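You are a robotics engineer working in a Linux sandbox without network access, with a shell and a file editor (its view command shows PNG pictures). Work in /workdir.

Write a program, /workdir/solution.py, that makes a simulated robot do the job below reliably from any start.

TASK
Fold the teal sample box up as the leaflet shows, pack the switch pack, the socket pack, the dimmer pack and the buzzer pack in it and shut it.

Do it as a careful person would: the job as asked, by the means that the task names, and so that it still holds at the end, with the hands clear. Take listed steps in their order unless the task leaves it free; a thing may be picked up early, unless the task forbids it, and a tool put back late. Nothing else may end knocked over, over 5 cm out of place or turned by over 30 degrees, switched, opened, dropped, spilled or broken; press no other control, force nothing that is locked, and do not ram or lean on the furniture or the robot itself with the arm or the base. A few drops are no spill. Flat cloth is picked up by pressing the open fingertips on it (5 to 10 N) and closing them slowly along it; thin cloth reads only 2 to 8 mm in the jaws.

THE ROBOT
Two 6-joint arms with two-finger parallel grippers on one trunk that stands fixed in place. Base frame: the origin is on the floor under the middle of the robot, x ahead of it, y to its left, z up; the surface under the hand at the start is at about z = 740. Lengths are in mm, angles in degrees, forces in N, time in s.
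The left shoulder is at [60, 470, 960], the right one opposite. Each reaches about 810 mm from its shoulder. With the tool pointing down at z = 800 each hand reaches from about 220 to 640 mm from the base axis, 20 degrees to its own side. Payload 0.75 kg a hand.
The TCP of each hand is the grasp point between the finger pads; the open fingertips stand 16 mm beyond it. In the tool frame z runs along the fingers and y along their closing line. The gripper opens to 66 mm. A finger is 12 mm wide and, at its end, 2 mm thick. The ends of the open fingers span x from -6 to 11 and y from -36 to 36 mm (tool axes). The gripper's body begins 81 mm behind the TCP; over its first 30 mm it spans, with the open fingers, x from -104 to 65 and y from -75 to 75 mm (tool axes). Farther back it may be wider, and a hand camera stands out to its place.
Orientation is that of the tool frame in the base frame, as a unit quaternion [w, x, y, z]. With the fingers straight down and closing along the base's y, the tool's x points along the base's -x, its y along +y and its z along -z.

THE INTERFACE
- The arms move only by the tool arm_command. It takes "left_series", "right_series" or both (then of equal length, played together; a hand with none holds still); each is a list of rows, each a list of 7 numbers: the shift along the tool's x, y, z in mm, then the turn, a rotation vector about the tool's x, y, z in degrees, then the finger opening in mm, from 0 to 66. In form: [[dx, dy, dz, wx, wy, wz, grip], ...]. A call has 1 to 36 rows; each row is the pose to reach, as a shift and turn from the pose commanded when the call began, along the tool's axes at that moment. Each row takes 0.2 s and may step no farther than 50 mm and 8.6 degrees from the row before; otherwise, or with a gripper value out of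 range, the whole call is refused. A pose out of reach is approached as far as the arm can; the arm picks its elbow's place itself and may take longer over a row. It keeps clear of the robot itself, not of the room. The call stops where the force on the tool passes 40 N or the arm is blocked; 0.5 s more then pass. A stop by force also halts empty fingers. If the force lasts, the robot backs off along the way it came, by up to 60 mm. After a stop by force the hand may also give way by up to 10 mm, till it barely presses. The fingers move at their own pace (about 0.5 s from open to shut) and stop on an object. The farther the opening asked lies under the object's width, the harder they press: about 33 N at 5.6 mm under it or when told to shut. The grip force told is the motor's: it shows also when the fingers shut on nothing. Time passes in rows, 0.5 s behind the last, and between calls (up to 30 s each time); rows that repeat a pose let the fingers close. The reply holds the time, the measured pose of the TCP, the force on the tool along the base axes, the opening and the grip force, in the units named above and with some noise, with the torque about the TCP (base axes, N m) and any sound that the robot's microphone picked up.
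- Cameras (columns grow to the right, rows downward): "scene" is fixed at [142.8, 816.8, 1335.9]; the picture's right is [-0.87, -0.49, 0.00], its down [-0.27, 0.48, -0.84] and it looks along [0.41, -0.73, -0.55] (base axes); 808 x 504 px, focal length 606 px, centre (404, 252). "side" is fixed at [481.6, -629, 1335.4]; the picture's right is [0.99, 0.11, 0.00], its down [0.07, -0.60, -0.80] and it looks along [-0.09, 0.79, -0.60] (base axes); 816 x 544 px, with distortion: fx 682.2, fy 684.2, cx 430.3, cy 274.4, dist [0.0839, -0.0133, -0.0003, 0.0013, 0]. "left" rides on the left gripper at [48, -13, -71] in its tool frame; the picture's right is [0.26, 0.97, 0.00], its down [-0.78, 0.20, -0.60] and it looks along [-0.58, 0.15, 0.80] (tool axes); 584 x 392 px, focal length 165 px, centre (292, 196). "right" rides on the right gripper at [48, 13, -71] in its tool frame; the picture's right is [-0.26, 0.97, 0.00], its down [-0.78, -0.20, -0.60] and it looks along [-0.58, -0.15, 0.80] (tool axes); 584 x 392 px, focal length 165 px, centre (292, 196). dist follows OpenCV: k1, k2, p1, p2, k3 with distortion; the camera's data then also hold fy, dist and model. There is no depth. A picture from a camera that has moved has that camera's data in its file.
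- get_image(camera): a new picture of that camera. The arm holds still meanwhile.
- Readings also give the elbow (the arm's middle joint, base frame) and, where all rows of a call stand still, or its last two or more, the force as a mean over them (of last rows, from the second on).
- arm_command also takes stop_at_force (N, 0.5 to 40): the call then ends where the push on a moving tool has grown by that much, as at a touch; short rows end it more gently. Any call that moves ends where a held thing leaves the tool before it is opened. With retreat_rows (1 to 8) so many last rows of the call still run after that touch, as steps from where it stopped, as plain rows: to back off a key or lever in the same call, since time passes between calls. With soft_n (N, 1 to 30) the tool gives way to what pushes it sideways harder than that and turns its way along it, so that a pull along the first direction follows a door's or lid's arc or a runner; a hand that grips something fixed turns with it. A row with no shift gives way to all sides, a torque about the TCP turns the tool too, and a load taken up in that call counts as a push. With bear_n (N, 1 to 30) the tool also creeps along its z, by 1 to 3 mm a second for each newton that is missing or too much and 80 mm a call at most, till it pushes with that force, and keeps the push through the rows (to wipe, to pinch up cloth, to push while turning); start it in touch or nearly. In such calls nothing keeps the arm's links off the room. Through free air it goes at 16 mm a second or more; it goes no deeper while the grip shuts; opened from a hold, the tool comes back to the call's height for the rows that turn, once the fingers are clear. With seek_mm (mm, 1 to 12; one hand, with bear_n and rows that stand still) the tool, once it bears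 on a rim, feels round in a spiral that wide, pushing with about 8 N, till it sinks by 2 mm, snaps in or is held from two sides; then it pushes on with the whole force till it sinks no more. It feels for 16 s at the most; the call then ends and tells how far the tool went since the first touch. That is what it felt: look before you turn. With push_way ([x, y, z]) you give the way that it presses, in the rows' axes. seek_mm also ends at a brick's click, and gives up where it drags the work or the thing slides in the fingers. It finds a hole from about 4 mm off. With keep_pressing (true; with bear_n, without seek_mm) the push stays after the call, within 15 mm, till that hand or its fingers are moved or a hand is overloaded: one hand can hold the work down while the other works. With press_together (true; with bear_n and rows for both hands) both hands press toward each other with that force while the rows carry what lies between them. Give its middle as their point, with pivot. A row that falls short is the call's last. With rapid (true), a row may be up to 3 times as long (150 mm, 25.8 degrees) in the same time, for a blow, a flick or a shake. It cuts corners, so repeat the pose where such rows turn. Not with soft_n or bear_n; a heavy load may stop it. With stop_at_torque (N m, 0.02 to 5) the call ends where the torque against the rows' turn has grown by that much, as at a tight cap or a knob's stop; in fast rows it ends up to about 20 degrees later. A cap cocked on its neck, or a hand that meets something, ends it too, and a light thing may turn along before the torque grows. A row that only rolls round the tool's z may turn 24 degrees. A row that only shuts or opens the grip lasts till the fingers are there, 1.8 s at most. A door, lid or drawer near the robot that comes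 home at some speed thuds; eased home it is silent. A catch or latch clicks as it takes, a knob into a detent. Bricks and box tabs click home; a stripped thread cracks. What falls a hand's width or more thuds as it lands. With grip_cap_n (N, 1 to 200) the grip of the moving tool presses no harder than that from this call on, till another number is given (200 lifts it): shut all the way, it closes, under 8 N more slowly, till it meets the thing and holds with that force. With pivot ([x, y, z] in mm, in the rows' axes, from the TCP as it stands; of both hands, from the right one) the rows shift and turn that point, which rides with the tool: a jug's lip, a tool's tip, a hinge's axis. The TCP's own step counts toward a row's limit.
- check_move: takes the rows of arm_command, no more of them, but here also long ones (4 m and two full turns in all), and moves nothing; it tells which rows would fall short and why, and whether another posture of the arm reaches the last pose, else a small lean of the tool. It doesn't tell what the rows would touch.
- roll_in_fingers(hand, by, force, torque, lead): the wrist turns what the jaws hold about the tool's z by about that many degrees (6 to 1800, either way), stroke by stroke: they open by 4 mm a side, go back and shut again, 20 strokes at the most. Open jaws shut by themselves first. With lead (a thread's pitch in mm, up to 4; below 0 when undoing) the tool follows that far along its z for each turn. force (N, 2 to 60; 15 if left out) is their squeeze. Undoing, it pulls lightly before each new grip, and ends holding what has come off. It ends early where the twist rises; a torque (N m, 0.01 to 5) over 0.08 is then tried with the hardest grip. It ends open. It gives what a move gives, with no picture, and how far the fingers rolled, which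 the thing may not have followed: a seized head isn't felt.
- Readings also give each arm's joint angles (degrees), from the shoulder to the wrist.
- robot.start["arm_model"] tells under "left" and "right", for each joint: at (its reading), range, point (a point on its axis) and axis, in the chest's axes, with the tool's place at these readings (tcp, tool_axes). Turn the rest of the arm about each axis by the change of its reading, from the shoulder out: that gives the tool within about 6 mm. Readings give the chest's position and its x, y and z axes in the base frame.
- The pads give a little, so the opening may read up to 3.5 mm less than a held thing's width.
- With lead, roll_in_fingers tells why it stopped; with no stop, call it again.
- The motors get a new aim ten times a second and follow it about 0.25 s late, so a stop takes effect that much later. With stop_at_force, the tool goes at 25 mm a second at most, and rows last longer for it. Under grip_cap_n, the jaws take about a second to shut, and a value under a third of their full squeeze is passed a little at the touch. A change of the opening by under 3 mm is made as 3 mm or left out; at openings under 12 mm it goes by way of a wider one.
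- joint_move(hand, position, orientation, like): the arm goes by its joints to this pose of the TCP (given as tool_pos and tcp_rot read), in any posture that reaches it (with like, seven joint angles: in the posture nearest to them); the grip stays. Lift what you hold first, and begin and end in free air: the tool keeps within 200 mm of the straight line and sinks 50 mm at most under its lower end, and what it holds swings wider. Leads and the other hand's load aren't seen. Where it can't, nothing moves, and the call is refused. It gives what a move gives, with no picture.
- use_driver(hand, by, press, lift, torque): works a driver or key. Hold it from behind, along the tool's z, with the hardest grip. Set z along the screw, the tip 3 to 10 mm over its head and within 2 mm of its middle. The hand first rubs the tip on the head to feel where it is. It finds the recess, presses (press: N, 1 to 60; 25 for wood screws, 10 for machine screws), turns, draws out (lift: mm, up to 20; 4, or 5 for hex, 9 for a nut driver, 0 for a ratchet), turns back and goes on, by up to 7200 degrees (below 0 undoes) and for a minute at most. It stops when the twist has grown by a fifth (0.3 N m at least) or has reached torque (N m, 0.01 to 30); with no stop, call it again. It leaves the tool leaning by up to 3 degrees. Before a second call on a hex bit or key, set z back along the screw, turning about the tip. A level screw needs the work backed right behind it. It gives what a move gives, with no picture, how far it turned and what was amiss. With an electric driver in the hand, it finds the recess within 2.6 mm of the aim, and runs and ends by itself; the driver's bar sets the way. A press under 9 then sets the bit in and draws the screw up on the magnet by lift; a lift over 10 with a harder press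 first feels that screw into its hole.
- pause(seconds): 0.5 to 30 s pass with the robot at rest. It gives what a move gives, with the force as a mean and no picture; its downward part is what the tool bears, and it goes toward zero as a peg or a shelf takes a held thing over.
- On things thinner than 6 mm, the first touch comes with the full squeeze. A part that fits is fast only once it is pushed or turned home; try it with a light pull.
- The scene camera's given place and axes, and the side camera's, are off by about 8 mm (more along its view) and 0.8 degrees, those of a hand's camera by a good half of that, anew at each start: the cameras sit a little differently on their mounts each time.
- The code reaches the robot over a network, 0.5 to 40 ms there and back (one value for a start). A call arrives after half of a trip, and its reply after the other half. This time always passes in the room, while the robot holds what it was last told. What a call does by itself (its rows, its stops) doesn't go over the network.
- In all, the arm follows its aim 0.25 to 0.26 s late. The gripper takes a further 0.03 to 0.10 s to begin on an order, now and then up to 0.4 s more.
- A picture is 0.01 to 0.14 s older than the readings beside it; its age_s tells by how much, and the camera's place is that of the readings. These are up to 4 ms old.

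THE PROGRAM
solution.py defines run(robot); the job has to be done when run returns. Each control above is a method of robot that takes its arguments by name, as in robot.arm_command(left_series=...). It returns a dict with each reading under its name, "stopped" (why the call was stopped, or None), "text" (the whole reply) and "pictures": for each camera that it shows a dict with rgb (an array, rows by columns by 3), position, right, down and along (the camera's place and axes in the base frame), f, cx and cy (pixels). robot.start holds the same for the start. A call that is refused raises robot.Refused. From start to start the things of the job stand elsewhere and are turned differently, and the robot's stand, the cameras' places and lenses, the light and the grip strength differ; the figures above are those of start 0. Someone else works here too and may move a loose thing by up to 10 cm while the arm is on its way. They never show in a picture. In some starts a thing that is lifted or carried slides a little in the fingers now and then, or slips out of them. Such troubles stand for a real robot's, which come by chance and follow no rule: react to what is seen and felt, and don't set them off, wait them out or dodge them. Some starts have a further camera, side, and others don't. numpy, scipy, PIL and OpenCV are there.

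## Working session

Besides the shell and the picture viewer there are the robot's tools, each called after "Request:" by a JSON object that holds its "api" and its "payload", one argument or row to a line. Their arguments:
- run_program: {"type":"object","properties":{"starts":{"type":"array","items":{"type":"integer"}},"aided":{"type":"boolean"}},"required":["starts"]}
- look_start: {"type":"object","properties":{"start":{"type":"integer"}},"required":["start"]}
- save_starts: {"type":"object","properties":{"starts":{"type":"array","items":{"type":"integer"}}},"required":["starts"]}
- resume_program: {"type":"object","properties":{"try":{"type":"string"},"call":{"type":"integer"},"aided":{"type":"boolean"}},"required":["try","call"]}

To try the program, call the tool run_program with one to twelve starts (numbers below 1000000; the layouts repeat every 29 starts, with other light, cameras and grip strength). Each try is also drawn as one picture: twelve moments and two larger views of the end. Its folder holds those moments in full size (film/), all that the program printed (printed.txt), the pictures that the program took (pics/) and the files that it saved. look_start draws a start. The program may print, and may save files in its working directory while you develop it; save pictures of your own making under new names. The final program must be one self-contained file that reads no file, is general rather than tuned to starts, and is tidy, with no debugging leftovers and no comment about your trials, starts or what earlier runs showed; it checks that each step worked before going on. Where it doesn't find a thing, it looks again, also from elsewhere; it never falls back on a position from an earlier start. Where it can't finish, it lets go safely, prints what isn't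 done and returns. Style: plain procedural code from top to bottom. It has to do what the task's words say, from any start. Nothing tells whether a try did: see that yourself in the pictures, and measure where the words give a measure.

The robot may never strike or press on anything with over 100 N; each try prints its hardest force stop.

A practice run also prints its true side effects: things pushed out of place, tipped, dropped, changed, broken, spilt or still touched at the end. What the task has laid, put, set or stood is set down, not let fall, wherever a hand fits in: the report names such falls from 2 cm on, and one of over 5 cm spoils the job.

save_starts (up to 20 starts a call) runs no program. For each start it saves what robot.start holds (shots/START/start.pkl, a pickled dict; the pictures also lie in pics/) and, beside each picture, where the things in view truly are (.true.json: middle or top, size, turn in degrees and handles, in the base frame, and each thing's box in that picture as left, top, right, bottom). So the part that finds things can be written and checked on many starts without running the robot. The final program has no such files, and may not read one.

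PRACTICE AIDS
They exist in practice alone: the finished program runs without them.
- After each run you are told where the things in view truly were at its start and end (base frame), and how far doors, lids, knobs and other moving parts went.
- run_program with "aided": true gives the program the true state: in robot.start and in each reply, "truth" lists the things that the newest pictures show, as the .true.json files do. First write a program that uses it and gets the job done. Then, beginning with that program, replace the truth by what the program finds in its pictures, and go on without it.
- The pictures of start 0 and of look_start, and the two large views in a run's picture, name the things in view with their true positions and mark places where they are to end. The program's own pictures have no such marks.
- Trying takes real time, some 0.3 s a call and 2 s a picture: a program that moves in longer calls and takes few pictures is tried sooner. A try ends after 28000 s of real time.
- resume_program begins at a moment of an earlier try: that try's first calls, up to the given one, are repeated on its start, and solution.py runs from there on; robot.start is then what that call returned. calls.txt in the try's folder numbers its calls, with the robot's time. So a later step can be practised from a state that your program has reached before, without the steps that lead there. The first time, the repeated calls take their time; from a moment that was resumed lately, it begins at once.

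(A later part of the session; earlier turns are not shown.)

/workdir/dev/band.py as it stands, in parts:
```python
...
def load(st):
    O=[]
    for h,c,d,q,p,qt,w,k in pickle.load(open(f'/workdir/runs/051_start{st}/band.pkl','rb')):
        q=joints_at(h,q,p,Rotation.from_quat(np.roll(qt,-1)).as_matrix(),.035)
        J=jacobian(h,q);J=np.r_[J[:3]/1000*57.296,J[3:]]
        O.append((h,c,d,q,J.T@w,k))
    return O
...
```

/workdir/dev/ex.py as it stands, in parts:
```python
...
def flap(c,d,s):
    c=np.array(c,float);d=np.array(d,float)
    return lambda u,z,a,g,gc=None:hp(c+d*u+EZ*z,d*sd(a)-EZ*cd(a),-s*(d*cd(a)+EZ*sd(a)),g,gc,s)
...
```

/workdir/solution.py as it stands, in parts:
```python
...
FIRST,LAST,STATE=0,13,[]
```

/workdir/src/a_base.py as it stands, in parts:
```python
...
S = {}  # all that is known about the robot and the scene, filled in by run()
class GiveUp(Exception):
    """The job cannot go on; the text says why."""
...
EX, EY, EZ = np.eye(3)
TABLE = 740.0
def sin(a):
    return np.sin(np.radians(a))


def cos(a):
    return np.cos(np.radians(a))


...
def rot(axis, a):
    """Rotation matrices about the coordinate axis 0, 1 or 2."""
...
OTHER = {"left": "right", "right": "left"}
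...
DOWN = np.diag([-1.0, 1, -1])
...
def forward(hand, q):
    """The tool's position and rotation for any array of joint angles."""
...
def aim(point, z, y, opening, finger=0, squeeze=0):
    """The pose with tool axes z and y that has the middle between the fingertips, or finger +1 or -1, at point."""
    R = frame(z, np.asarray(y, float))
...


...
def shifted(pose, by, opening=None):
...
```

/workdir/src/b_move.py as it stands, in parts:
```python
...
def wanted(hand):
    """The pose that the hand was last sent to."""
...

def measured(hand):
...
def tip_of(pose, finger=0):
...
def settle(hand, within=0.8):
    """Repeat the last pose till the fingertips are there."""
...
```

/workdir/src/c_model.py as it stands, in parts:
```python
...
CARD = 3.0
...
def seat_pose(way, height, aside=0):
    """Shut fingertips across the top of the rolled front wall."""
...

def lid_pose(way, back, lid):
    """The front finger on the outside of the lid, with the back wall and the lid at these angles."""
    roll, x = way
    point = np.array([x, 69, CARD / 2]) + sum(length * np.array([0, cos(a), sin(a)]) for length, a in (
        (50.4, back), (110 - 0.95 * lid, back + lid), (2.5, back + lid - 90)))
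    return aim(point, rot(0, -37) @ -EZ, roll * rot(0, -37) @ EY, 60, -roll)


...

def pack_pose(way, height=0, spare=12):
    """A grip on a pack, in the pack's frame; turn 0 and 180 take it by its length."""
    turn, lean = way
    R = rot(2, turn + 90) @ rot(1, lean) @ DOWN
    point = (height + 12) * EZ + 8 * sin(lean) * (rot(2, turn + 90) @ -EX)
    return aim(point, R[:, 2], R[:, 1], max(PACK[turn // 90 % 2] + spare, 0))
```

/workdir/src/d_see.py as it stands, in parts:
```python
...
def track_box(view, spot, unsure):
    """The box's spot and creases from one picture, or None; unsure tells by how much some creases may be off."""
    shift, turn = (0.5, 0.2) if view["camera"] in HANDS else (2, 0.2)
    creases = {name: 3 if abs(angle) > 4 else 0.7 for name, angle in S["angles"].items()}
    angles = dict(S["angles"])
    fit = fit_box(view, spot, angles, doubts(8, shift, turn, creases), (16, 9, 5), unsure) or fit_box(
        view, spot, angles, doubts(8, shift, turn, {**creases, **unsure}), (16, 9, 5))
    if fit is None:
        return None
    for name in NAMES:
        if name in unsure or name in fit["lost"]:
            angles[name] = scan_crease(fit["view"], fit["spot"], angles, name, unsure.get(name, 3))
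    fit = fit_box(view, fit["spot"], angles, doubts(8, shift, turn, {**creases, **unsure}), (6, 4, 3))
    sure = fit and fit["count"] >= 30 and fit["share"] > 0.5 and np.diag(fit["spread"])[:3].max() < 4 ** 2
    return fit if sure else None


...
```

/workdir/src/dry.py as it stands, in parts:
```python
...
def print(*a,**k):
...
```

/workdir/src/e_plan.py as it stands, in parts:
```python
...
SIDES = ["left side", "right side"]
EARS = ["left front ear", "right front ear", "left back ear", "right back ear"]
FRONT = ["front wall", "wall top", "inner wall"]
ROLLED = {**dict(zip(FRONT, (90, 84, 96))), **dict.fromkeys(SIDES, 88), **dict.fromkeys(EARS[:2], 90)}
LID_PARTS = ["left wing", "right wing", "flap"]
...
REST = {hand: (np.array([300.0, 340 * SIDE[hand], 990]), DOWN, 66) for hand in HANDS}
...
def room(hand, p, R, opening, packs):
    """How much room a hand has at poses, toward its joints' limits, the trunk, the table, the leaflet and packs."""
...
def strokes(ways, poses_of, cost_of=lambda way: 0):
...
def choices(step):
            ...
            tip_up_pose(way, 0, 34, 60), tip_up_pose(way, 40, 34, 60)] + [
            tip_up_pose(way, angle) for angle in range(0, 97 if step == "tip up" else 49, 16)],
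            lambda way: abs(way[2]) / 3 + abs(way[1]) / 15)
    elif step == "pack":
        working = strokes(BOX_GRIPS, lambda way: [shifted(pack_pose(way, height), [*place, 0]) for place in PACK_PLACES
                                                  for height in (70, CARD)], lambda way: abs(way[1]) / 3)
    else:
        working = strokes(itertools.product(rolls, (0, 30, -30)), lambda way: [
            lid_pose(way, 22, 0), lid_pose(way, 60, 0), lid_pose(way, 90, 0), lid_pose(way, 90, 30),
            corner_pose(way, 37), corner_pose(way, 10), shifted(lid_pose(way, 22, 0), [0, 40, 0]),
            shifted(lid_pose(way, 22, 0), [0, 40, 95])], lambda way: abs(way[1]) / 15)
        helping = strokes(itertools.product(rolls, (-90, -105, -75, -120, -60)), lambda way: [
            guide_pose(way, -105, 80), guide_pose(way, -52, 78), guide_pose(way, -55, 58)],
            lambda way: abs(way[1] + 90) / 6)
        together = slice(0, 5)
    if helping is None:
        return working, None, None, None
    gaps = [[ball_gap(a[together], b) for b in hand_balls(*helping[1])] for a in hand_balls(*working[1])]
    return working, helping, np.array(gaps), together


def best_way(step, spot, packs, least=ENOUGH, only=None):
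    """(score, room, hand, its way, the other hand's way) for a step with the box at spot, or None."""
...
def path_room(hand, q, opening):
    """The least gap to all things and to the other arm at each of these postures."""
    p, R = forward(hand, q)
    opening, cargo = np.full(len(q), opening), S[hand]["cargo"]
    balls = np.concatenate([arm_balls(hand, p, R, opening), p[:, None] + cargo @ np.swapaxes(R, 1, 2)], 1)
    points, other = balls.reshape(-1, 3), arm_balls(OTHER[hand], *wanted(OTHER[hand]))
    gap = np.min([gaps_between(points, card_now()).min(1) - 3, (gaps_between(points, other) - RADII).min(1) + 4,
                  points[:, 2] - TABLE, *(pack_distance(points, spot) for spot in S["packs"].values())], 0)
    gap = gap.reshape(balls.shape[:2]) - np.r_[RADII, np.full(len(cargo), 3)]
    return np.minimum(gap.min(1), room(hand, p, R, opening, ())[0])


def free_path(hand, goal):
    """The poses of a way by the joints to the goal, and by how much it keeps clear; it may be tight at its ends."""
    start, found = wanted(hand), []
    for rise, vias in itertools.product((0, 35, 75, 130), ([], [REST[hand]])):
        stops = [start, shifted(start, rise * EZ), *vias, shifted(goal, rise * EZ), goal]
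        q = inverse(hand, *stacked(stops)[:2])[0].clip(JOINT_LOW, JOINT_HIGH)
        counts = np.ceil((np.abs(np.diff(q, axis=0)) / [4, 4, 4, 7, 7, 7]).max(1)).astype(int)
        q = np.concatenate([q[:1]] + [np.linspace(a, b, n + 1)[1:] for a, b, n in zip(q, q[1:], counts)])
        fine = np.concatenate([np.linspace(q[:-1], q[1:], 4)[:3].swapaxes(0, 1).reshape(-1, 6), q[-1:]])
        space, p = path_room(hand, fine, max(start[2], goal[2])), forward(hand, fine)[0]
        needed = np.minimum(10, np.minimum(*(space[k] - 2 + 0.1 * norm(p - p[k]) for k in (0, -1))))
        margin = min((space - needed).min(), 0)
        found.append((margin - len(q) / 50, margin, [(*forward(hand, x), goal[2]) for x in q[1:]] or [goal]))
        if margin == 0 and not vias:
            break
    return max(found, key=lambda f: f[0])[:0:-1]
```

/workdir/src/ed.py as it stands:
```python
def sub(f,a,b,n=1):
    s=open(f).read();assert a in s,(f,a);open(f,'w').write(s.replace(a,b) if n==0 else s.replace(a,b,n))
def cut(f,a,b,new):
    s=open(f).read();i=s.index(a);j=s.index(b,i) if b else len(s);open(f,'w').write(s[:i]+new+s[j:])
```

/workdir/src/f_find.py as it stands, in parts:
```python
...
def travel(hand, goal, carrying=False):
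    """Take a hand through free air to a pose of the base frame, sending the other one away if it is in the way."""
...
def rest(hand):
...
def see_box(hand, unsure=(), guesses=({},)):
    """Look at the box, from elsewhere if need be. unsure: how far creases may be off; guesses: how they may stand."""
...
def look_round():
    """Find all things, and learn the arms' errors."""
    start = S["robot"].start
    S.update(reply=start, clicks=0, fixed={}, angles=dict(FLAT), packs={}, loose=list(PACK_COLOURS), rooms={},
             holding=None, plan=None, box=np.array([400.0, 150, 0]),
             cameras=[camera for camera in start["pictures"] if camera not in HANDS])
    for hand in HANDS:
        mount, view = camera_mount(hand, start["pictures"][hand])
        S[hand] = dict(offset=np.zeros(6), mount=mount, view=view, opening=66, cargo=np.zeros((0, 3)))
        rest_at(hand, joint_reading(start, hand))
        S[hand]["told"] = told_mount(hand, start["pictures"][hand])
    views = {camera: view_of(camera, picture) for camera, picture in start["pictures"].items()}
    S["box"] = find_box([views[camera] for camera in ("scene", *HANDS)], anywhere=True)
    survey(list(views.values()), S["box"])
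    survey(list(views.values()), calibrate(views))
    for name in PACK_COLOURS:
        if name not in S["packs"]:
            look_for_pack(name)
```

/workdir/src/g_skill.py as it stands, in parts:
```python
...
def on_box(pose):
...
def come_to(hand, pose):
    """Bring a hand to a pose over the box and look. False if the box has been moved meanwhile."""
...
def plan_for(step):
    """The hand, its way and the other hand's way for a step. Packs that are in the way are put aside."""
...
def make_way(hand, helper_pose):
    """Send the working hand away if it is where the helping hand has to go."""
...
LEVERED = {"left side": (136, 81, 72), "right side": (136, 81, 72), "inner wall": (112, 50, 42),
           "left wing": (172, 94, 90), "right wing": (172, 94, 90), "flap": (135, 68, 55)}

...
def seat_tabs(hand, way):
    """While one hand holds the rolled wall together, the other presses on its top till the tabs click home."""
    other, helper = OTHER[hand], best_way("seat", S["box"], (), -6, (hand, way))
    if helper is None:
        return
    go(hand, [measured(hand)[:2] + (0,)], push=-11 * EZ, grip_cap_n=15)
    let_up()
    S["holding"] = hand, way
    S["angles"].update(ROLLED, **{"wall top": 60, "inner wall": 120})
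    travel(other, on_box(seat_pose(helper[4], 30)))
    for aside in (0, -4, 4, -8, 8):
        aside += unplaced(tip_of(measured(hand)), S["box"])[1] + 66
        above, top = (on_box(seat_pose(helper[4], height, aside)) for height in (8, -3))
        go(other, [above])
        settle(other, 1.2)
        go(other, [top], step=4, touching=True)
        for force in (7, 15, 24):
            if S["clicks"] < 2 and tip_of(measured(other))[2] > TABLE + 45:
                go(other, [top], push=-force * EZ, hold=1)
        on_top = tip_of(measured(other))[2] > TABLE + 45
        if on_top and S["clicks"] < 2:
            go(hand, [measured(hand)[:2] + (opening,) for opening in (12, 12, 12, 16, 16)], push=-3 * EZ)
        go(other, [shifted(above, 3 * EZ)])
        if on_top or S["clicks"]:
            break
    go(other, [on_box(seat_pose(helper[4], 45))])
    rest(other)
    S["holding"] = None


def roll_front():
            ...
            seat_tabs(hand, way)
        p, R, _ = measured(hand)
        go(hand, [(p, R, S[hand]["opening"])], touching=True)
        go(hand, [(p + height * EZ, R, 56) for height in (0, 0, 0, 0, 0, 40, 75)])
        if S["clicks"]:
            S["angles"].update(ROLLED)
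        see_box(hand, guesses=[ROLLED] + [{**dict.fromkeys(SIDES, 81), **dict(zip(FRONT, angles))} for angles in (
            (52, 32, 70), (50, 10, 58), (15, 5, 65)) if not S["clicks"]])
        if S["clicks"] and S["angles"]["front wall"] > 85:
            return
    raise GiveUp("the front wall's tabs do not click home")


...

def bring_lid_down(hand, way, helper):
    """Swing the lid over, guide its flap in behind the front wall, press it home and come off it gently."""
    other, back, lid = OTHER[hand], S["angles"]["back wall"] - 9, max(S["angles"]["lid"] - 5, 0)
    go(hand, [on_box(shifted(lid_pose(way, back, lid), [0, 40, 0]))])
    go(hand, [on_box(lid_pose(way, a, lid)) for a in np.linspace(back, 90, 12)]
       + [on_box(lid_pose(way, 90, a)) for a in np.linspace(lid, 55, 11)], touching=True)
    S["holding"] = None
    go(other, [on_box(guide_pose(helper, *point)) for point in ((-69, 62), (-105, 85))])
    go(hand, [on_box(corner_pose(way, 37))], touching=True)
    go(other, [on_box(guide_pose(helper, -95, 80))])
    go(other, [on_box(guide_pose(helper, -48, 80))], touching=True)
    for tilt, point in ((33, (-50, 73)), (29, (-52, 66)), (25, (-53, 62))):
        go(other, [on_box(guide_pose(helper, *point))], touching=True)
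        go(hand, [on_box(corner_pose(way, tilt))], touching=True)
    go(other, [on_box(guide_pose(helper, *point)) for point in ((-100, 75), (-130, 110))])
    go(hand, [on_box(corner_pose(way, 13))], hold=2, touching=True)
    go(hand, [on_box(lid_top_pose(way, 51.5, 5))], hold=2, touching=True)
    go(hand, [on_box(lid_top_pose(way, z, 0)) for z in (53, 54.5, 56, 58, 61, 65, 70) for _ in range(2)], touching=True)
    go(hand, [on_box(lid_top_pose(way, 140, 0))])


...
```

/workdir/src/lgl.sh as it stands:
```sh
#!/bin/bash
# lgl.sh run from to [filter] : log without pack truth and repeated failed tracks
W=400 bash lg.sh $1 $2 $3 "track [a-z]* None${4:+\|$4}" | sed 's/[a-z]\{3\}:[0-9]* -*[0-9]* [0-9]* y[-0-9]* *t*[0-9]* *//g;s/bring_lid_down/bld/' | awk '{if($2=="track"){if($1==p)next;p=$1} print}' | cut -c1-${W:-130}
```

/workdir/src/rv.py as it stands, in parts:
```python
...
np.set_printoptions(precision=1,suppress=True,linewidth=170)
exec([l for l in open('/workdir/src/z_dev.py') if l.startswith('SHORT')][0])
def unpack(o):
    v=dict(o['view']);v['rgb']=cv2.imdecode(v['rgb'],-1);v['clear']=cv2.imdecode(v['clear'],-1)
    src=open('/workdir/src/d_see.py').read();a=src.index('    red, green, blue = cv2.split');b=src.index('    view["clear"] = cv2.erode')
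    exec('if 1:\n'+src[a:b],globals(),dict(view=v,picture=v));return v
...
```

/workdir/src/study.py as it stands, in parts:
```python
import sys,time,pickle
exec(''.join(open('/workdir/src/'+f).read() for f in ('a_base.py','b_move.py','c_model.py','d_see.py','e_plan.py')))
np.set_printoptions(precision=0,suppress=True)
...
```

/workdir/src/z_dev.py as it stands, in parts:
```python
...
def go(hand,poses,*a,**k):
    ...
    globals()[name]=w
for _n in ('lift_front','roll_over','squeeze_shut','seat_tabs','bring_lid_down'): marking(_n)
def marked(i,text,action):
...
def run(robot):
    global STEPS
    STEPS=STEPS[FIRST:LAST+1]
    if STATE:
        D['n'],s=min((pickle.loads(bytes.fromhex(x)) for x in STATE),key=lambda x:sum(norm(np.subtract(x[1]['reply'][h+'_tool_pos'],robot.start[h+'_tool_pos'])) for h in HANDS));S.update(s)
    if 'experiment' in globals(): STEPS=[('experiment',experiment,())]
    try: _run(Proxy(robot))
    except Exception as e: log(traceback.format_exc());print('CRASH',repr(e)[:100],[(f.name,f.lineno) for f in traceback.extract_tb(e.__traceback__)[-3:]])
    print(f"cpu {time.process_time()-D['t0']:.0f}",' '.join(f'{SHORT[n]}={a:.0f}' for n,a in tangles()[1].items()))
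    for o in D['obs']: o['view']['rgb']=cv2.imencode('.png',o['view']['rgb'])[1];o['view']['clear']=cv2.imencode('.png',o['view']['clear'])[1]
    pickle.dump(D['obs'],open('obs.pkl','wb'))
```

```bash
cd /workdir/src; cat > /tmp/e.py <<'EOF'
from ed import *
cut('c_model.py','def lid_pose(way, back, lid):','def pack_pose(','''def lid_hand(way, y, z, tilt, opening, finger):
    """Jaws across the back wall, leaning back; finger 1 is the rear one."""
    roll, x = way
    return aim(np.array([x, y, z]), rot(0, -tilt) @ -EZ, roll * rot(0, -tilt) @ EY, opening, roll * finger)


def lid_pose(way, back, lid, along):
    """The front finger on the outside of the lid, so far along it, with the back wall and the lid at these angles."""
    point = np.array([69, CARD / 2]) + sum(length * np.array([cos(a), sin(a)]) for length, a in (
        (50.4, back), (along, back + lid), (2.5, back + lid - 90)))
    return lid_hand(way, *point, 35, 66, -1)


def corner_pose(way, tilt, behind=0):
    """The rear finger behind the back wall, and the front one tilted down on the lid."""
    return lid_hand(way, 71.5 + behind, 38 + behind / 2, tilt, 60 + behind, 1)


def guide_pose(way, y, z):
    """The helping hand's fingertips, from the front: before the front wall or the lid's flap."""
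    roll, azimuth = way
    R = rot(2, azimuth) @ rot(1, 45) @ DOWN
    return aim(np.array([0, y, z]), R[:, 2], roll * R[:, 1], 24 * (azimuth == -90))


''')
cut('e_plan.py','''            lid_pose(way, 22, 0), lid_pose(way, 60''','''        together = slice(0, 5)''','''            lid_pose(way, 22, 0, 110), lid_pose(way, 60, 0, 110), lid_pose(way, 90, 0, 110), lid_pose(way, 90, 30, 80),
            corner_pose(way, 37), corner_pose(way, 10), lid_hand(way, -20, 53, 0, 66, -1),
            *(shifted(lid_pose(way, 22, 0, 110), [0, 40, z]) for z in (0, 95))], lambda way: abs(way[1]) / 15)
        helping = strokes(itertools.product(rolls, (-90, -105, -75, -120, -60)), lambda way: [
            guide_pose(way, *point) for point in ((-75, 35), (-110, 115), (-52, 80), (-55, 58))],
            lambda way: abs(way[1] + 90) / 6)
''')
sub('e_plan.py','''ROLLED = {**dict(zip(FRONT, (90, 84, 96))), **dict.fromkeys(SIDES, 88), **dict.fromkeys(EARS[:2], 90)}''',
'''ROLLED = {**dict(zip(FRONT, (89.6, 76, 103))), **dict.fromkeys(SIDES, 89), **dict.fromkeys(EARS[:2], 89.6)}''')
sub('d_see.py','''    creases = {name: 3 if abs(angle) > 4 else 0.7 for name, angle in S["angles"].items()}
''','''    creases = {name: 3 if abs(angle) > 4 else 0.7 for name, angle in S["angles"].items() if name not in S["locked"]}
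''')
sub('d_see.py','''if name in unsure or name in fit["lost"]:''','''if name in unsure or (name in fit["lost"] and name in creases):''')
sub('f_find.py','holding=None, plan=None,','holding=None, plan=None, locked=(),')
sub('g_skill.py','''        if S["clicks"] and S["angles"]["front wall"] > 85:
            return''','''        if S["clicks"] and S["angles"]["front wall"] > 80:
            S["angles"].update(ROLLED)
            S["locked"] = tuple(ROLLED)
            return''')
sub('g_skill.py','"flap": (135, 68, 55)','"flap": (110, 56, 50)')
cut('g_skill.py','def bring_lid_down(',None,'''def swing_lid(hand, way, helper):
    """Stand the back wall up and swing the lid over, while the other hand keeps the box from sliding."""
    back, lid = S["angles"]["back wall"] - 9, np.clip(S["angles"]["lid"] - 5, 0, 45)
    along = 110 if back + lid < 55 else 22
    behind = shifted(lid_pose(way, back, lid, along), [0, 40, 0])
    make_way(hand, guide_pose(helper, -75, 35))
    if not come_to(OTHER[hand], guide_pose(helper, -85, 110)):
        return False
    go(OTHER[hand], [on_box(guide_pose(helper, y, z)) for y, z in ((-85, 110), (-82, 35), (-75, 35))])
    S["holding"] = OTHER[hand], helper
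    if not come_to(hand, shifted(behind, 95 * EZ)):
        return False
    go(hand, [on_box(behind)])
    rising = [(angle, lid, along) for angle in np.linspace(back, 90, 12)]
    go(hand, [on_box(lid_pose(way, *row)) for row in (*rising, *np.linspace(rising[-1], (90, 55, 58), 11))],
       touching=True)
    go(hand, [on_box(corner_pose(way, 36, 6))], hold=1, touching=True)
    S["holding"] = None
    return tip_of(measured(hand), way[0])[2] < TABLE + 49


def tuck_flap(hand, way, helper):
    """Bring the lid down from its back corner, while the other hand guides the flap in behind the front wall."""
    other = OTHER[hand]
    go(other, [on_box(guide_pose(helper, *point)) for point in ((-90, 45), (-120, 85), (-115, 125))])
    go(hand, [on_box(corner_pose(way, 37))], touching=True)
    go(other, [on_box(guide_pose(helper, -96, 115))])
    settle(other, 2)
    go(other, [on_box(guide_pose(helper, -48, 82))], step=10, touching=True)
    for tilt, point in ((33, (-50, 73)), (29, (-52, 66)), (25, (-53, 62))):
        go(other, [on_box(guide_pose(helper, *point))], touching=True)
        go(hand, [on_box(corner_pose(way, tilt))], touching=True)
    go(other, [on_box(guide_pose(helper, *point)) for point in ((-100, 75), (-130, 110))])
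    go(hand, [on_box(corner_pose(way, 13))], hold=2, touching=True)
    press_lid(hand, way, 14)


def press_lid(hand, way, y):
    """Press the lid home with one fingertip, and come off it gently."""
    go(hand, [on_box(lid_hand(way, y, 52, 4, 66, -1))], push=-3 * EZ, hold=2, step=5)
    go(hand, [on_box(lid_hand(way, y + 2, z, 4, 66, -1)) for z in (53, 54.5, 56, 58, 61, 65, 70, 78) for _ in range(2)],
       touching=True)


def see_lid(hand, way):
    """Look at the lid from behind, where the least gap shows."""
    travel(hand, on_box(shifted(corner_pose(way, 37), [0, 90, 60])))
    see_box(hand, {"lid": 6}, [{"back wall": back, "lid": lid, "flap": flap} for back, lid, flap in (
        (87, 90, 88), (87, 72, 98), (72, 55, 60), (52, 52, 60), (33, 10, 60))])


def shut_lid():
    """Shut the lid, and press it down again till it is seen to stay."""
    for _ in range(7):
        hand, way, helper = plan_for("lid")
        if S["angles"]["back wall"] + S["angles"]["lid"] < 162:
            if swing_lid(hand, way, helper):
                tuck_flap(hand, way, helper)
                go(hand, [on_box(lid_hand(way, -20, 80, 4, 66, -1))])
                press_lid(hand, way, -20)
                S["angles"].update({"back wall": 87, "lid": 90, "flap": 88})
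            elif S["holding"] is None and tip_of(measured(hand))[2] < TABLE + 100:
                go(hand, [shifted(wanted(hand), rot(2, S["box"][2]) @ [0, 25, 30])])
            else:
                continue
        elif come_to(hand, lid_hand(way, -20, 120, 4, 66, -1)):
            go(hand, [on_box(lid_hand(way, -20, 85, 4, 66, -1))])
            press_lid(hand, way, -20)
        see_lid(hand, way)
        if S["angles"]["back wall"] + S["angles"]["lid"] > 174:
            return
    raise GiveUp("the lid does not stay shut")
''')
sub('z_dev.py',"'bring_lid_down')","'swing_lid','press_lid')")
sub('z_dev.py',";S.update(s)",";S.update({'locked':tuple(ROLLED)*(FIRST>6)},**s)")
sub('rv.py',"def unpack(o):","S['locked']=()\ndef unpack(o):")
EOF
PYTHONPATH=. python3 /tmp/e.py; sed -i 's/s\/bring_lid_down\/bld\///' lgl.sh; W=140 bash lgl.sh 056_start6 388 420 | head -40
```

```text
389 roll_over:1763 r +[-18 -45 67] -[-14 -76 40] e4.4 w40.6 F20 | RS=82 LF=93 RF=92 FW=91 WT=20 IW=51 
390 bear:335 r +[-19 -47 58] -[-16 -79 38] e6.2 w38.1 F18 | LF=90 RF=89 FW=86 WT=26 IW=70 
391 bear:335 r +[-19 -42 54] -[-17 -72 40] e5.6 w33.3 F24 | LS=81 LF=97 RF=98 FW=91 IW=75 
392 bear:335 r +[-19 -42 53] -[-17 -72 39] e4.7 w33.3 F14 | IW=76 
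393 bear:335 r +[-19 -46 47] -[-19 -73 41] e6.6 w27.7 F20 | LS=82 LF=92 RF=93 WT=28 IW=92 
394 bear:335 r +[-20 -45 45] -[-19 -72 39] e4.7 w27.5 F23 | IW=94 
395 bear:335 r +[-20 -46 41] -[-20 -70 40] e6.6 w24.6 F28 | LS=84 RS=84 WT=30 IW=102 
396 bear:335 r +[-19 -47 40] -[-20 -71 39] e5.7 w24.0 F23 | WT=31 IW=103 
399 bear:335 r +[-22 -48 38] -[-22 -72 37] e2.7 w23.8 F25 | LS=85 RS=85 LF=90 RF=90 FW=89 WT=28 IW=111 
400 bear:335 r +[-22 -49 33] -[-22 -71 33] e4.9 w21.6 F25 | LF=91 RF=91 FW=90 WT=33 IW=114 
401 squeeze_shut:1776 r +[-22 -62 30] -[-22 -70 30] e1.8 w8.6 F27 | LS=87 RS=87 LF=90 RF=90 WT=54 IW=123 
402 seat_tabs:1788 r +[-22 -62 29] -[-22 -70 29] e0.5 w8.5 F30 | WT=56 IW=122 
403 let_up:1306 l +[32 18 87] -[32 18 87] e9.3 w0.0 F9 | 348 140 y15 z2 t0 WT=59 IW=120 
404 travel:1285 l +[60 -63 88] -[60 -63 88] e2.1 w0.0 F20
405 seat_tabs:1796 l +[60 -65 66] -[60 -65 66] e2.5 w0.0 F19
407 seat_tabs:1798 l +[61 -64 56] -[61 -64 56] e4.1 w0.0 F24 | 348 140 y15 z2 t1 WT=61 IW=119 
408 seat_tabs:1801 l +[60 -65 57] -[60 -65 57] e4.1 w0.0 F17
409 seat_tabs:1801 l +[60 -64 56] -[60 -64 56] e3.9 w0.0 F28 | 348 140 y15 z2 t0 
410 seat_tabs:1801 l +[60 -64 54] -[60 -64 54] e1.7 w0.0 F36 | LS=89 RS=89 WT=82 IW=99 heard: click, click 
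411 seat_tabs:1805 l +[57 -59 61] -[57 -59 61] e7.4 w0.0 F7
412 seat_tabs:1808 l +[61 -62 102] -[61 -62 102] e2.0 w0.0 F8
413 travel:1285 l +[39 -34 119] -[93 -39 82] e0.0 w65.9 F19 | 328 147 y17 z2 t0 STOP stopped in row 3 (left hand): the force on the tool pas
414 travel:1289 l +[45 -32 138] -[99 -37 101] e12.7 w65.3 F17 | 332 147 y17 z2 t0 
415 travel:1285 l +[7 233 239] -[-9 169 240] e8.4 w65.9 F13 | 329 149 y18 z3 t0 
416 roll_front:1833 r +[-36 -47 29] -[-36 -55 29] e3.7 w8.6 F10 | 326 152 y19 z4 t1 
417 roll_front:1834 r +[-38 -22 115] -[-34 -78 114] e12.9 w55.7 F10 | 326 155 y19 z2 t0 FW=90 WT=81 
418 track right d[-21.2 14.2 4.0] at 326.0 154.2 18.8 n66 s0.88 
418 STEP 7 fold the back wall up
419 track right d[-0.3 -0.2 0.0] at 325.7 154.0 18.8 n62 s0.83 LB=87/87~1.8 RB=89/88~1.4
419 better_spot ([], [array([395., 140., 0.])])
420 travel:1285 r +[-176 -425 239] -[-197 -487 238] e5.1 w65.6 F13
```

```bash
cd /workdir/src; cat > /tmp/e.py <<'EOF'
from ed import *
sub('e_plan.py','opening, cargo = np.full(len(q), opening), S[hand]["cargo"]','opening, cargo = np.broadcast_to(opening, len(q)), S[hand]["cargo"]')
sub('e_plan.py','''        space, p = path_room(hand, fine, max(start[2], goal[2])), forward(hand, fine)[0]
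''','''        opening = np.where(np.arange(len(q)) < len(q) - 3, min(start[2], goal[2]), goal[2])
        space, p = path_room(hand, fine, np.repeat(opening, 3)[2:]), forward(hand, fine)[0]
''')
sub('e_plan.py','''        found.append((margin - len(q) / 50, margin, [(*forward(hand, x), goal[2]) for x in q[1:]] or [goal]))
''','''        found.append((margin - len(q) / 50, margin, list(zip(*forward(hand, q), opening))[1:] or [goal]))
''')
sub('g_skill.py','''    go(other, [on_box(seat_pose(helper[4], 45))])
    rest(other)''','''    go(other, [shifted(above, 30 * EZ), shifted(above, 30 * EZ - 50 * above[1][:, 2])])
    rest(other)''')
EOF
PYTHONPATH=. python3 /tmp/e.py; python3 mk.py 13; python3 - <<'EOF'
import glob,pickle,time
exec(''.join(open(f).read() for f in sorted(glob.glob('/workdir/src/[a-h]_*.py'))))
n,s=pickle.load(open('/workdir/runs/056_start16/state_13.pkl','rb'));S.update(s,locked=())
print(best_way('lid',S['box'],{}));p,m=free_path('right',REST['right']);print(len(p),m,[x[2] for x in p]);p,m=free_path('left',on_box(guide_pose((1,-90),-85,110)));print(len(p),m,[x[2] for x in p])
for hand,way in (('left',(1,0)),):
  for pose in (shifted(corner_pose(way, 37), [0, 90, 60]),lid_pose(way,60,45,22),shifted(lid_pose(way,43,45,22),[0,40,0])):
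    print(room(hand,*on_box(pose),())[0])
EOF
cat study.py
```

```text
(np.float64(20.0), np.float64(38.737689082937806), 'left', (1, 0), (1, -90))
1 0 [np.float64(66.0)]
20 0 [np.int64(24), np.int64(24), np.int64(24), np.int64(24), np.int64(24), np.int64(24), np.int64(24), np.int64(24), np.int64(24), np.int64(24), np.int64(24), np.int64(24), np.int64(24), np.int64(24), np.int64(24), np.int64(24), np.int64(24), np.int64(24), np.int64(24), np.int64(24)]
93.58307499358432
74.8271142213442
76.25957491379961
import sys,time,pickle
exec(''.join(open('/workdir/src/'+f).read() for f in ('a_base.py','b_move.py','c_model.py','d_see.py','e_plan.py')))
np.set_printoptions(precision=0,suppress=True)
Ls=pickle.load(open('/workdir/tmp/layouts.pkl','rb'))
steps=SIDES+EARS+['inner wall','roll','tip up']+LID_PARTS+['lid']
for s in map(int,sys.argv[1:] or range(29)):
    b,P,L,E=Ls[s];S.update(box=b,packs=dict(P),leaflet=L,edge=E,angles=dict(FLAT),rooms={},holding=None);t=time.time();out=[]
    todo=list(steps)
    if not best_way(todo[0],b,()): todo[:2]=todo[1::-1]
    while todo:
        st=todo[0];w=best_way(st,S['box'],())
        need=todo[:1] if st!='tip up' else todo[:4]
        if (roomy_steps(need,S['box'])[0]<len(need)) and any(S['angles'][n] for n in SIDES):
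            r=better_spot(todo[:todo.index('roll')+1] if 'roll' in todo else todo)
            if r:
                S['box']=r[1][-1][-1];out.append(f"->{S['box']}L{len(r[1])}p{len(r[0])}")
                for n in r[0]: del S['packs'][n]
                w=best_way(st,S['box'],())
            else: out.append('nospot')
        if w and not best_way(st,S['box'],S['packs']): out.append('P')
        out.append(st.replace('left ','l').replace('right ','r')[:2]+(f'{w[2][0].upper()}{w[1]:.0f}' if w else '!!') if not w or w[1]<ROOMY or st in('roll','lid') else '.')
        if st=='roll' and w: out.append(f'{w[3]}{best_way("seat",S["box"],(),3,w[2:4])[4]}'.replace(' ',''))
        todo.pop(0)
        if st in SIDES+EARS+LID_PARTS: S['angles'][st]=88
        if st=='roll': S['angles'].update({'front wall':90,'wall top':90,'inner wall':90})
    print(s,b,*out,round(time.time()-t))
```

Request:
{"api": "run_program", "payload": {
  "starts": [0,2,4,5],
  "aided": true
}}

```text
start 0: the program ran to its end; ended at 1312 s after 795 calls; force stops 8, the hardest at 42 N; side effects: none; picture: runs/057_start0/film.png
truly, at the start (base frame, mm): teal sample box middle [437.0, 186.0, 741.0], turned -22.0 degrees; switch pack middle [524.0, -194.0, 755.0], turned -146.0 degrees; teal sample box inside top [438.0, 188.0, 743.0], turned -22.0 degrees; socket pack middle [400.0, -72.0, 755.0], turned 160.0 degrees; dimmer pack middle [495.0, -100.0, 755.0], turned -83.0 degrees; buzzer pack middle [597.0, -123.0, 755.0], turned 86.0 degrees; teal sample box front wall middle [402.0, 99.0, 741.0], turned to -0.0 degrees (shut 90.0, open 0.0); teal sample box wall top middle [391.0, 72.0, 741.0], turned to -0.0 degrees (shut 90.0, open 0.0); teal sample box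 left front ear middle [301.0, 139.0, 741.0], turned to -0.0 degrees (shut 90.0, open 0.0); teal sample box left side middle [336.0, 227.0, 741.0], turned to -0.0 degrees (shut 90.0, open 0.0); teal sample box inner wall middle [381.0, 46.0, 741.0], turned to 0.0 degrees (shut 90.0, open 0.0); teal sample box right front ear middle [503.0, 57.0, 741.0], turned to -0.0 degrees (shut 90.0, open 0.0); teal sample box right side middle [539.0, 145.0, 741.0], turned to -0.0 degrees (shut 90.0, open 0.0); teal sample box back wall middle [473.0, 273.0, 741.0], turned to -0.0 degrees (shut 90.0, open 0.0); teal sample box left back ear middle [371.0, 314.0, 741.0], turned to 0.0 degrees (shut 90.0, open 0.0); teal sample box right back ear middle [574.0, 232.0, 741.0], turned to 0.0 degrees (shut 90.0, open 0.0)
truly, at the end (base frame, mm): teal sample box middle [386.0, 135.0, 741.0], turned -2.0 degrees; switch pack middle [422.0, 156.0, 758.0], turned 178.0 degrees; teal sample box inside top [386.0, 137.0, 743.0], turned -2.0 degrees; socket pack middle [350.0, 159.0, 758.0], turned 179.0 degrees; dimmer pack middle [422.0, 109.0, 758.0], turned -1.0 degrees; buzzer pack middle [352.0, 107.0, 758.0], turned 178.0 degrees; teal sample box left back ear middle [332.0, 203.0, 767.0], turned to 89.4 degrees (shut 90.0, open 0.0); teal sample box back wall middle [388.0, 205.0, 767.0], turned to 87.7 degrees (shut 90.0, open 0.0); teal sample box lid middle [386.0, 142.0, 788.0], turned to 95.0 degrees (shut 90.0, open 0.0); teal sample box left lid wing middle [307.0, 142.0, 770.0], turned to 92.1 degrees (shut 90.0, open 0.0); teal sample box right back ear middle [444.0, 200.0, 767.0], turned to 89.4 degrees (shut 90.0, open 0.0); teal sample box left side middle [302.0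, 138.0, 767.0], turned to 89.7 degrees (shut 90.0, open 0.0); teal sample box right lid wing middle [463.0, 138.0, 770.0], turned to 98.1 degrees (shut 90.0, open 0.0); teal sample box wall top middle [384.0, 69.0, 793.0], turned to 74.0 degrees (shut 90.0, open 0.0); teal sample box right side middle [470.0, 133.0, 767.0], turned to 89.7 degrees (shut 90.0, open 0.0); teal sample box left front ear middle [329.0, 71.0, 767.0], turned to 89.6 degrees (shut 90.0, open 0.0)
truly, parts that move: teal sample box front wall turns from 90 (shut) to 0 (open) degrees: -0 at the start, -3.2 to 92.1 on the way, 89.7 at the end; teal sample box wall top turns from 90 (shut) to 0 (open) degrees: -0 at the start, -0.2 to 83.3 on the way, 74 at the end; teal sample box left front ear turns from 90 (shut) to 0 (open) degrees: -0 at the start, -11.5 to 146.7 on the way, 89.6 at the end; teal sample box left side turns from 90 (shut) to 0 (open) degrees: -0 at the start, -0 to 139.7 on the way, 89.7 at the end; teal sample box inner wall turns from 90 (shut) to 0 (open) degrees: 0 at the start, 0 to 132.2 on the way, 104.9 at the end; teal sample box right front ear turns from 90 (shut) to 0 (open) degrees: -0 at the start, -13.2 to 154.8 on the way, 89.6 at the end; teal sample box right side turns from 90 (shut) to 0 (open) degrees: -0 at the start, -0 to 140.6 on the way, 89.7 at the end; teal sample box back wall turns from 90 (shut) to 0 (open) degrees: -0 at the start, -2.4 to 90.6 on the way, 87.7 at the end
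0:28/68s 1:229/348s 2:255/407s 3:280/467s 4:304/529s 5:314/557s 6:474/791s 7:494/830s 8:622/1014s 9:654/1063s 10:682/1104s 11:711/1153s 12:728/1184s 13:793/1303s cpu 61 LS=90 RS=90 LF=90 LB=89 RB=89 WT=74 BW=88 LID=95 LW=92 RW=98

start 2: the program ran to its end; ended at 1162 s after 731 calls; force stops 3, the hardest at 40 N; side effects: none; picture: runs/057_start2/film.png
truly, at the start (base frame, mm): teal sample box middle [394.0, 111.0, 741.0], turned 22.0 degrees; switch pack middle [307.0, -350.0, 755.0], turned 97.0 degrees; teal sample box inside top [393.0, 112.0, 743.0], turned 22.0 degrees; socket pack middle [347.0, -122.0, 755.0], turned -64.0 degrees; dimmer pack middle [502.0, -128.0, 755.0], turned 98.0 degrees; buzzer pack middle [269.0, -130.0, 755.0], turned 4.0 degrees; teal sample box left side middle [293.0, 69.0, 741.0], turned to -0.0 degrees (shut 90.0, open 0.0); teal sample box left front ear middle [329.0, -18.0, 741.0], turned to -0.0 degrees (shut 90.0, open 0.0); teal sample box front wall middle [430.0, 24.0, 741.0], turned to -0.0 degrees (shut 90.0, open 0.0); teal sample box wall top middle [441.0, -3.0, 741.0], turned to -0.0 degrees (shut 90.0, open 0.0); teal sample box left back ear middle [258.0, 156.0, 741.0], turned to 0.0 degrees (shut 90.0, open 0.0); teal sample box inner wall middle [451.0, -29.0, 741.0], turned to -0.0 degrees (shut 90.0, open 0.0); teal sample box back wall middle [358.0, 198.0, 741.0], turned to -0.0 degrees (shut 90.0, open 0.0); teal sample box right side middle [495.0, 152.0, 741.0], turned to -0.0 degrees (shut 90.0, open 0.0); teal sample box right front ear middle [531.0, 64.0, 741.0], turned to -0.0 degrees (shut 90.0, open 0.0); teal sample box right back ear middle [459.0, 239.0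, 741.0], turned to 0.0 degrees (shut 90.0, open 0.0)
truly, at the end (base frame, mm): teal sample box middle [280.0, -304.0, 741.0], turned -23.0 degrees; switch pack middle [275.0, -456.0, 755.0], turned 67.0 degrees; teal sample box inside top [281.0, -303.0, 743.0], turned -23.0 degrees; socket pack middle [289.0, -409.0, 755.0], turned -23.0 degrees; dimmer pack middle [502.0, -128.0, 755.0], turned 98.0 degrees; buzzer pack middle [195.0, -371.0, 755.0], turned -24.0 degrees; teal sample box wall top middle [255.0, -365.0, 793.0], turned to 73.3 degrees (shut 90.0, open 0.0); teal sample box inner wall middle [256.0, -362.0, 769.0], turned to 105.6 degrees (shut 90.0, open 0.0); teal sample box right side middle [358.0, -337.0, 767.0], turned to 88.7 degrees (shut 90.0, open 0.0); teal sample box front wall middle [253.0, -368.0, 767.0], turned to 89.7 degrees (shut 90.0, open 0.0); teal sample box right back ear middle [358.0, -264.0, 767.0], turned to 86.8 degrees (shut 90.0, open 0.0); teal sample box right lid wing middle [410.0, -194.0, 826.0], turned to 97.8 degrees (shut 90.0, open 0.0); teal sample box left side middle [203.0, -272.0, 767.0], turned to 89.8 degrees (shut 90.0, open 0.0); teal sample box left back ear middle [254.0, -222.0, 767.0], turned to 88.7 degrees (shut 90.0, open 0.0); teal sample box lid middle [342.0, -156.0, 810.0], turned to 0.5 degrees (shut 90.0, open 0.0); teal sample box back wall middle [315.0, -222.0, 756.0], turned to 36.4 degrees (shut 90.0, open 0.0)
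truly, parts that move: teal sample box left side turns from 90 (shut) to 0 (open) degrees: -0 at the start, -0 to 140.1 on the way, 89.8 at the end; teal sample box left front ear turns from 90 (shut) to 0 (open) degrees: -0 at the start, -10.4 to 152.5 on the way, 89.6 at the end; teal sample box front wall turns from 90 (shut) to 0 (open) degrees: -0 at the start, -10.8 to 91.4 on the way, 89.7 at the end; teal sample box wall top turns from 90 (shut) to 0 (open) degrees: -0 at the start, -0.2 to 80.8 on the way, 73.3 at the end; teal sample box left back ear turns from 90 (shut) to 0 (open) degrees: 0 at the start, -10.3 to 158.1 on the way, 88.7 at the end; teal sample box inner wall turns from 90 (shut) to 0 (open) degrees: -0 at the start, -0 to 124.3 on the way, 105.6 at the end; teal sample box back wall turns from 90 (shut) to 0 (open) degrees: -0 at the start, -2.5 to 90.6 on the way, 36.4 at the end; teal sample box right side turns from 90 (shut) to 0 (open) degrees: -0 at the start, -0 to 141.6 on the way, 88.7 at the end
0:29/72s 1:230/335s 2:246/370s 3:271/430s 4:295/494s 5:318/553s 6:466/774s 7:487/817s Stopped: the box cannot be made out. Not done: fold the lid's wings and flap; put the switch pack in; put the socket pack in; put the dimmer pack in; put the buzzer pack in; shut the lid.
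cpu 59 LS=90 RS=89 LB=89 RB=87 FW=90 WT=73 IW=106 BW=36 LID=0 RW=98

start 4: the program ran to its end; ended at 1013 s after 599 calls; force stops 1, the hardest at 40 N; side effects: none; picture: runs/057_start4/film.png
truly, at the start (base frame, mm): teal sample box middle [367.0, 97.0, 741.0], turned -29.0 degrees; switch pack middle [255.0, -189.0, 755.0], turned 59.0 degrees; teal sample box inside top [368.0, 98.0, 743.0], turned -29.0 degrees; socket pack middle [567.0, -92.0, 755.0], turned -30.0 degrees; dimmer pack middle [454.0, -104.0, 755.0], turned 127.0 degrees; buzzer pack middle [438.0, -244.0, 755.0], turned 99.0 degrees; teal sample box front wall middle [322.0, 14.0, 741.0], turned to -0.0 degrees (shut 90.0, open 0.0); teal sample box left side middle [272.0, 149.0, 741.0], turned to -0.0 degrees (shut 90.0, open 0.0); teal sample box back wall middle [413.0, 179.0, 741.0], turned to -0.0 degrees (shut 90.0, open 0.0); teal sample box wall top middle [308.0, -11.0, 741.0], turned to -0.0 degrees (shut 90.0, open 0.0); teal sample box left front ear middle [226.0, 66.0, 741.0], turned to -0.0 degrees (shut 90.0, open 0.0); teal sample box right side middle [463.0, 44.0, 741.0], turned to -0.0 degrees (shut 90.0, open 0.0); teal sample box left back ear middle [317.0, 231.0, 741.0], turned to 0.0 degrees (shut 90.0, open 0.0); teal sample box inner wall middle [295.0, -35.0, 741.0], turned to -0.0 degrees (shut 90.0, open 0.0); teal sample box right front ear middle [417.0, -39.0, 741.0], turned to -0.0 degrees (shut 90.0, open 0.0); teal sample box right back ear middle [508.0, 126.0, 741.0], turned to 0.0 degrees (shut 90.0, open 0.0)
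truly, at the end (base frame, mm): teal sample box middle [444.0, -6.0, 743.0], turned 41.0 degrees; switch pack middle [255.0, -189.0, 755.0], turned 59.0 degrees; teal sample box inside top [443.0, -5.0, 744.0], turned 41.0 degrees; socket pack middle [567.0, -92.0, 755.0], turned -30.0 degrees; dimmer pack middle [468.0, -116.0, 755.0], turned 131.0 degrees; buzzer pack middle [438.0, -244.0, 755.0], turned 99.0 degrees; teal sample box lid flap middle [267.0, 195.0, 743.0], turned to 0.0 degrees (shut 90.0, open 0.0); teal sample box right lid wing middle [395.0, 199.0, 744.0], turned to 0.7 degrees (shut 90.0, open 0.0); teal sample box lid middle [323.0, 132.0, 743.0], turned to 0.2 degrees (shut 90.0, open 0.0); teal sample box right back ear middle [443.0, 86.0, 773.0], turned to 82.4 degrees (shut 90.0, open 0.0); teal sample box left side middle [380.0, -62.0, 767.0], turned to 88.9 degrees (shut 90.0, open 0.0); teal sample box left lid wing middle [247.0, 69.0, 742.0], turned to 1.4 degrees (shut 90.0, open 0.0); teal sample box back wall middle [382.0, 65.0, 743.0], turned to -0.2 degrees (shut 90.0, open 0.0); teal sample box wall top middle [487.0, -56.0, 793.0], turned to 80.5 degrees (shut 90.0, open 0.0); teal sample box left back ear middle [357.0, 7.0, 768.0], turned to 86.2 degrees (shut 90.0, open 0.0); teal sample box front wall middle [489.0, -58.0, 768.0], turned to 89.5 degrees (shut 90.0, open 0.0)
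truly, parts that move: teal sample box front wall turns from 90 (shut) to 0 (open) degrees: -0 at the start, -22.6 to 90.6 on the way, 89.5 at the end; teal sample box left side turns from 90 (shut) to 0 (open) degrees: -0 at the start, -0 to 139.8 on the way, 88.9 at the end; teal sample box back wall turns from 90 (shut) to 0 (open) degrees: -0 at the start, -1.7 to 13.7 on the way, -0.2 at the end; teal sample box wall top turns from 90 (shut) to 0 (open) degrees: -0 at the start, -0.6 to 81.7 on the way, 80.5 at the end; teal sample box left front ear turns from 90 (shut) to 0 (open) degrees: -0 at the start, -10.2 to 154.8 on the way, 89.6 at the end; teal sample box right side turns from 90 (shut) to 0 (open) degrees: -0 at the start, -0 to 142.1 on the way, 80.4 at the end; teal sample box left back ear turns from 90 (shut) to 0 (open) degrees: 0 at the start, -10.2 to 155.8 on the way, 86.2 at the end; teal sample box inner wall turns from 90 (shut) to 0 (open) degrees: -0 at the start, -0 to 134.9 on the way, 98.5 at the end
0:29/74s 1:204/310s 2:219/344s 3:243/393s 4:262/439s 5:279/485s 6:507/842s Stopped: the dimmer pack is in the way and cannot be moved. Not done: fold the back wall up; fold the lid's wings and flap; put the switch pack in; put the socket pack in; put the dimmer pack in; put the buzzer pack in; shut the lid.
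cpu 48 LS=89 LB=86 RB=82 FW=90 WT=80 BW=-0 LID=0 LW=1 RW=1 FL=0

start 5: the program ran to its end; ended at 1215 s after 717 calls; force stops 2, the hardest at 40 N; side effects: none; picture: runs/057_start5/film.png
truly, at the start (base frame, mm): teal sample box middle [436.0, 237.0, 741.0], turned -8.0 degrees; switch pack middle [529.0, -136.0, 755.0], turned 66.0 degrees; teal sample box inside top [436.0, 238.0, 743.0], turned -8.0 degrees; socket pack middle [390.0, -95.0, 755.0], turned 142.0 degrees; dimmer pack middle [362.0, -213.0, 755.0], turned -118.0 degrees; buzzer pack middle [455.0, -179.0, 755.0], turned -106.0 degrees; teal sample box left front ear middle [314.0, 159.0, 741.0], turned to -0.0 degrees (shut 90.0, open 0.0); teal sample box inner wall middle [414.0, 88.0, 741.0], turned to -0.0 degrees (shut 90.0, open 0.0); teal sample box wall top middle [418.0, 115.0, 741.0], turned to -0.0 degrees (shut 90.0, open 0.0); teal sample box front wall middle [422.0, 143.0, 741.0], turned to -0.0 degrees (shut 90.0, open 0.0); teal sample box left side middle [328.0, 253.0, 741.0], turned to -0.0 degrees (shut 90.0, open 0.0); teal sample box right front ear middle [530.0, 127.0, 741.0], turned to -0.0 degrees (shut 90.0, open 0.0); teal sample box left back ear middle [342.0, 345.0, 741.0], turned to 0.0 degrees (shut 90.0, open 0.0); teal sample box back wall middle [450.0, 330.0, 741.0], turned to -0.0 degrees (shut 90.0, open 0.0); teal sample box right side middle [544.0, 221.0, 741.0], turned to -0.0 degrees (shut 90.0, open 0.0)
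truly, at the end (base frame, mm): teal sample box middle [445.0, 142.0, 741.0], turned 11.0 degrees; switch pack middle [529.0, -136.0, 755.0], turned 66.0 degrees; teal sample box inside top [445.0, 143.0, 743.0], turned 11.0 degrees; socket pack middle [390.0, -95.0, 755.0], turned 142.0 degrees; dimmer pack middle [362.0, -213.0, 755.0], turned -118.0 degrees; buzzer pack middle [455.0, -179.0, 755.0], turned -106.0 degrees; teal sample box lid flap middle [404.0, 361.0, 852.0], turned to 58.0 degrees (shut 90.0, open 0.0); teal sample box left lid wing middle [338.0, 285.0, 817.0], turned to 92.6 degrees (shut 90.0, open 0.0); teal sample box lid middle [414.0, 306.0, 799.0], turned to -1.1 degrees (shut 90.0, open 0.0); teal sample box right lid wing middle [490.0, 314.0, 817.0], turned to 100.4 degrees (shut 90.0, open 0.0); teal sample box left back ear middle [373.0, 196.0, 771.0], turned to 88.0 degrees (shut 90.0, open 0.0); teal sample box back wall middle [428.0, 231.0, 755.0], turned to 31.1 degrees (shut 90.0, open 0.0); teal sample box right back ear middle [491.0, 222.0, 770.0], turned to 81.3 degrees (shut 90.0, open 0.0); teal sample box left side middle [358.0, 125.0, 766.0], turned to 79.5 degrees (shut 90.0, open 0.0); teal sample box left front ear middle [399.0, 61.0, 771.0], turned to 79.9 degrees (shut 90.0, open 0.0); teal sample box right side middle [531.0, 158.0, 766.0], turned to 82.1 degrees (shut 90.0, open 0.0)
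truly, parts that move: teal sample box left front ear turns from 90 (shut) to 0 (open) degrees: -0 at the start, -9.3 to 156.2 on the way, 79.9 at the end; teal sample box inner wall turns from 90 (shut) to 0 (open) degrees: -0 at the start, -0 to 131.2 on the way, 60.4 at the end; teal sample box wall top turns from 90 (shut) to 0 (open) degrees: -0 at the start, -0.2 to 80.7 on the way, 35.6 at the end; teal sample box front wall turns from 90 (shut) to 0 (open) degrees: -0 at the start, -17.4 to 91.3 on the way, 20.8 at the end; teal sample box left side turns from 90 (shut) to 0 (open) degrees: -0 at the start, -0 to 139.7 on the way, 79.5 at the end; teal sample box right front ear turns from 90 (shut) to 0 (open) degrees: -0 at the start, -19.7 to 156.8 on the way, 80.7 at the end; teal sample box left back ear turns from 90 (shut) to 0 (open) degrees: 0 at the start, -9.3 to 159.5 on the way, 88 at the end; teal sample box back wall turns from 90 (shut) to 0 (open) degrees: -0 at the start, -1.1 to 90.6 on the way, 31.1 at the end
0:28/69s 1:210/319s 2:225/354s 3:244/398s 4:261/443s 5:273/473s 6:423/694s 7:538/932s Stopped: the box cannot be made out. Not done: fold the lid's wings and flap; put the switch pack in; put the socket pack in; put the dimmer pack in; put the buzzer pack in; shut the lid.
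cpu 78 LS=80 RS=82 LF=80 LB=88 RB=81 BW=31 LID=-1 LW=93 RW=100 FL=58
```

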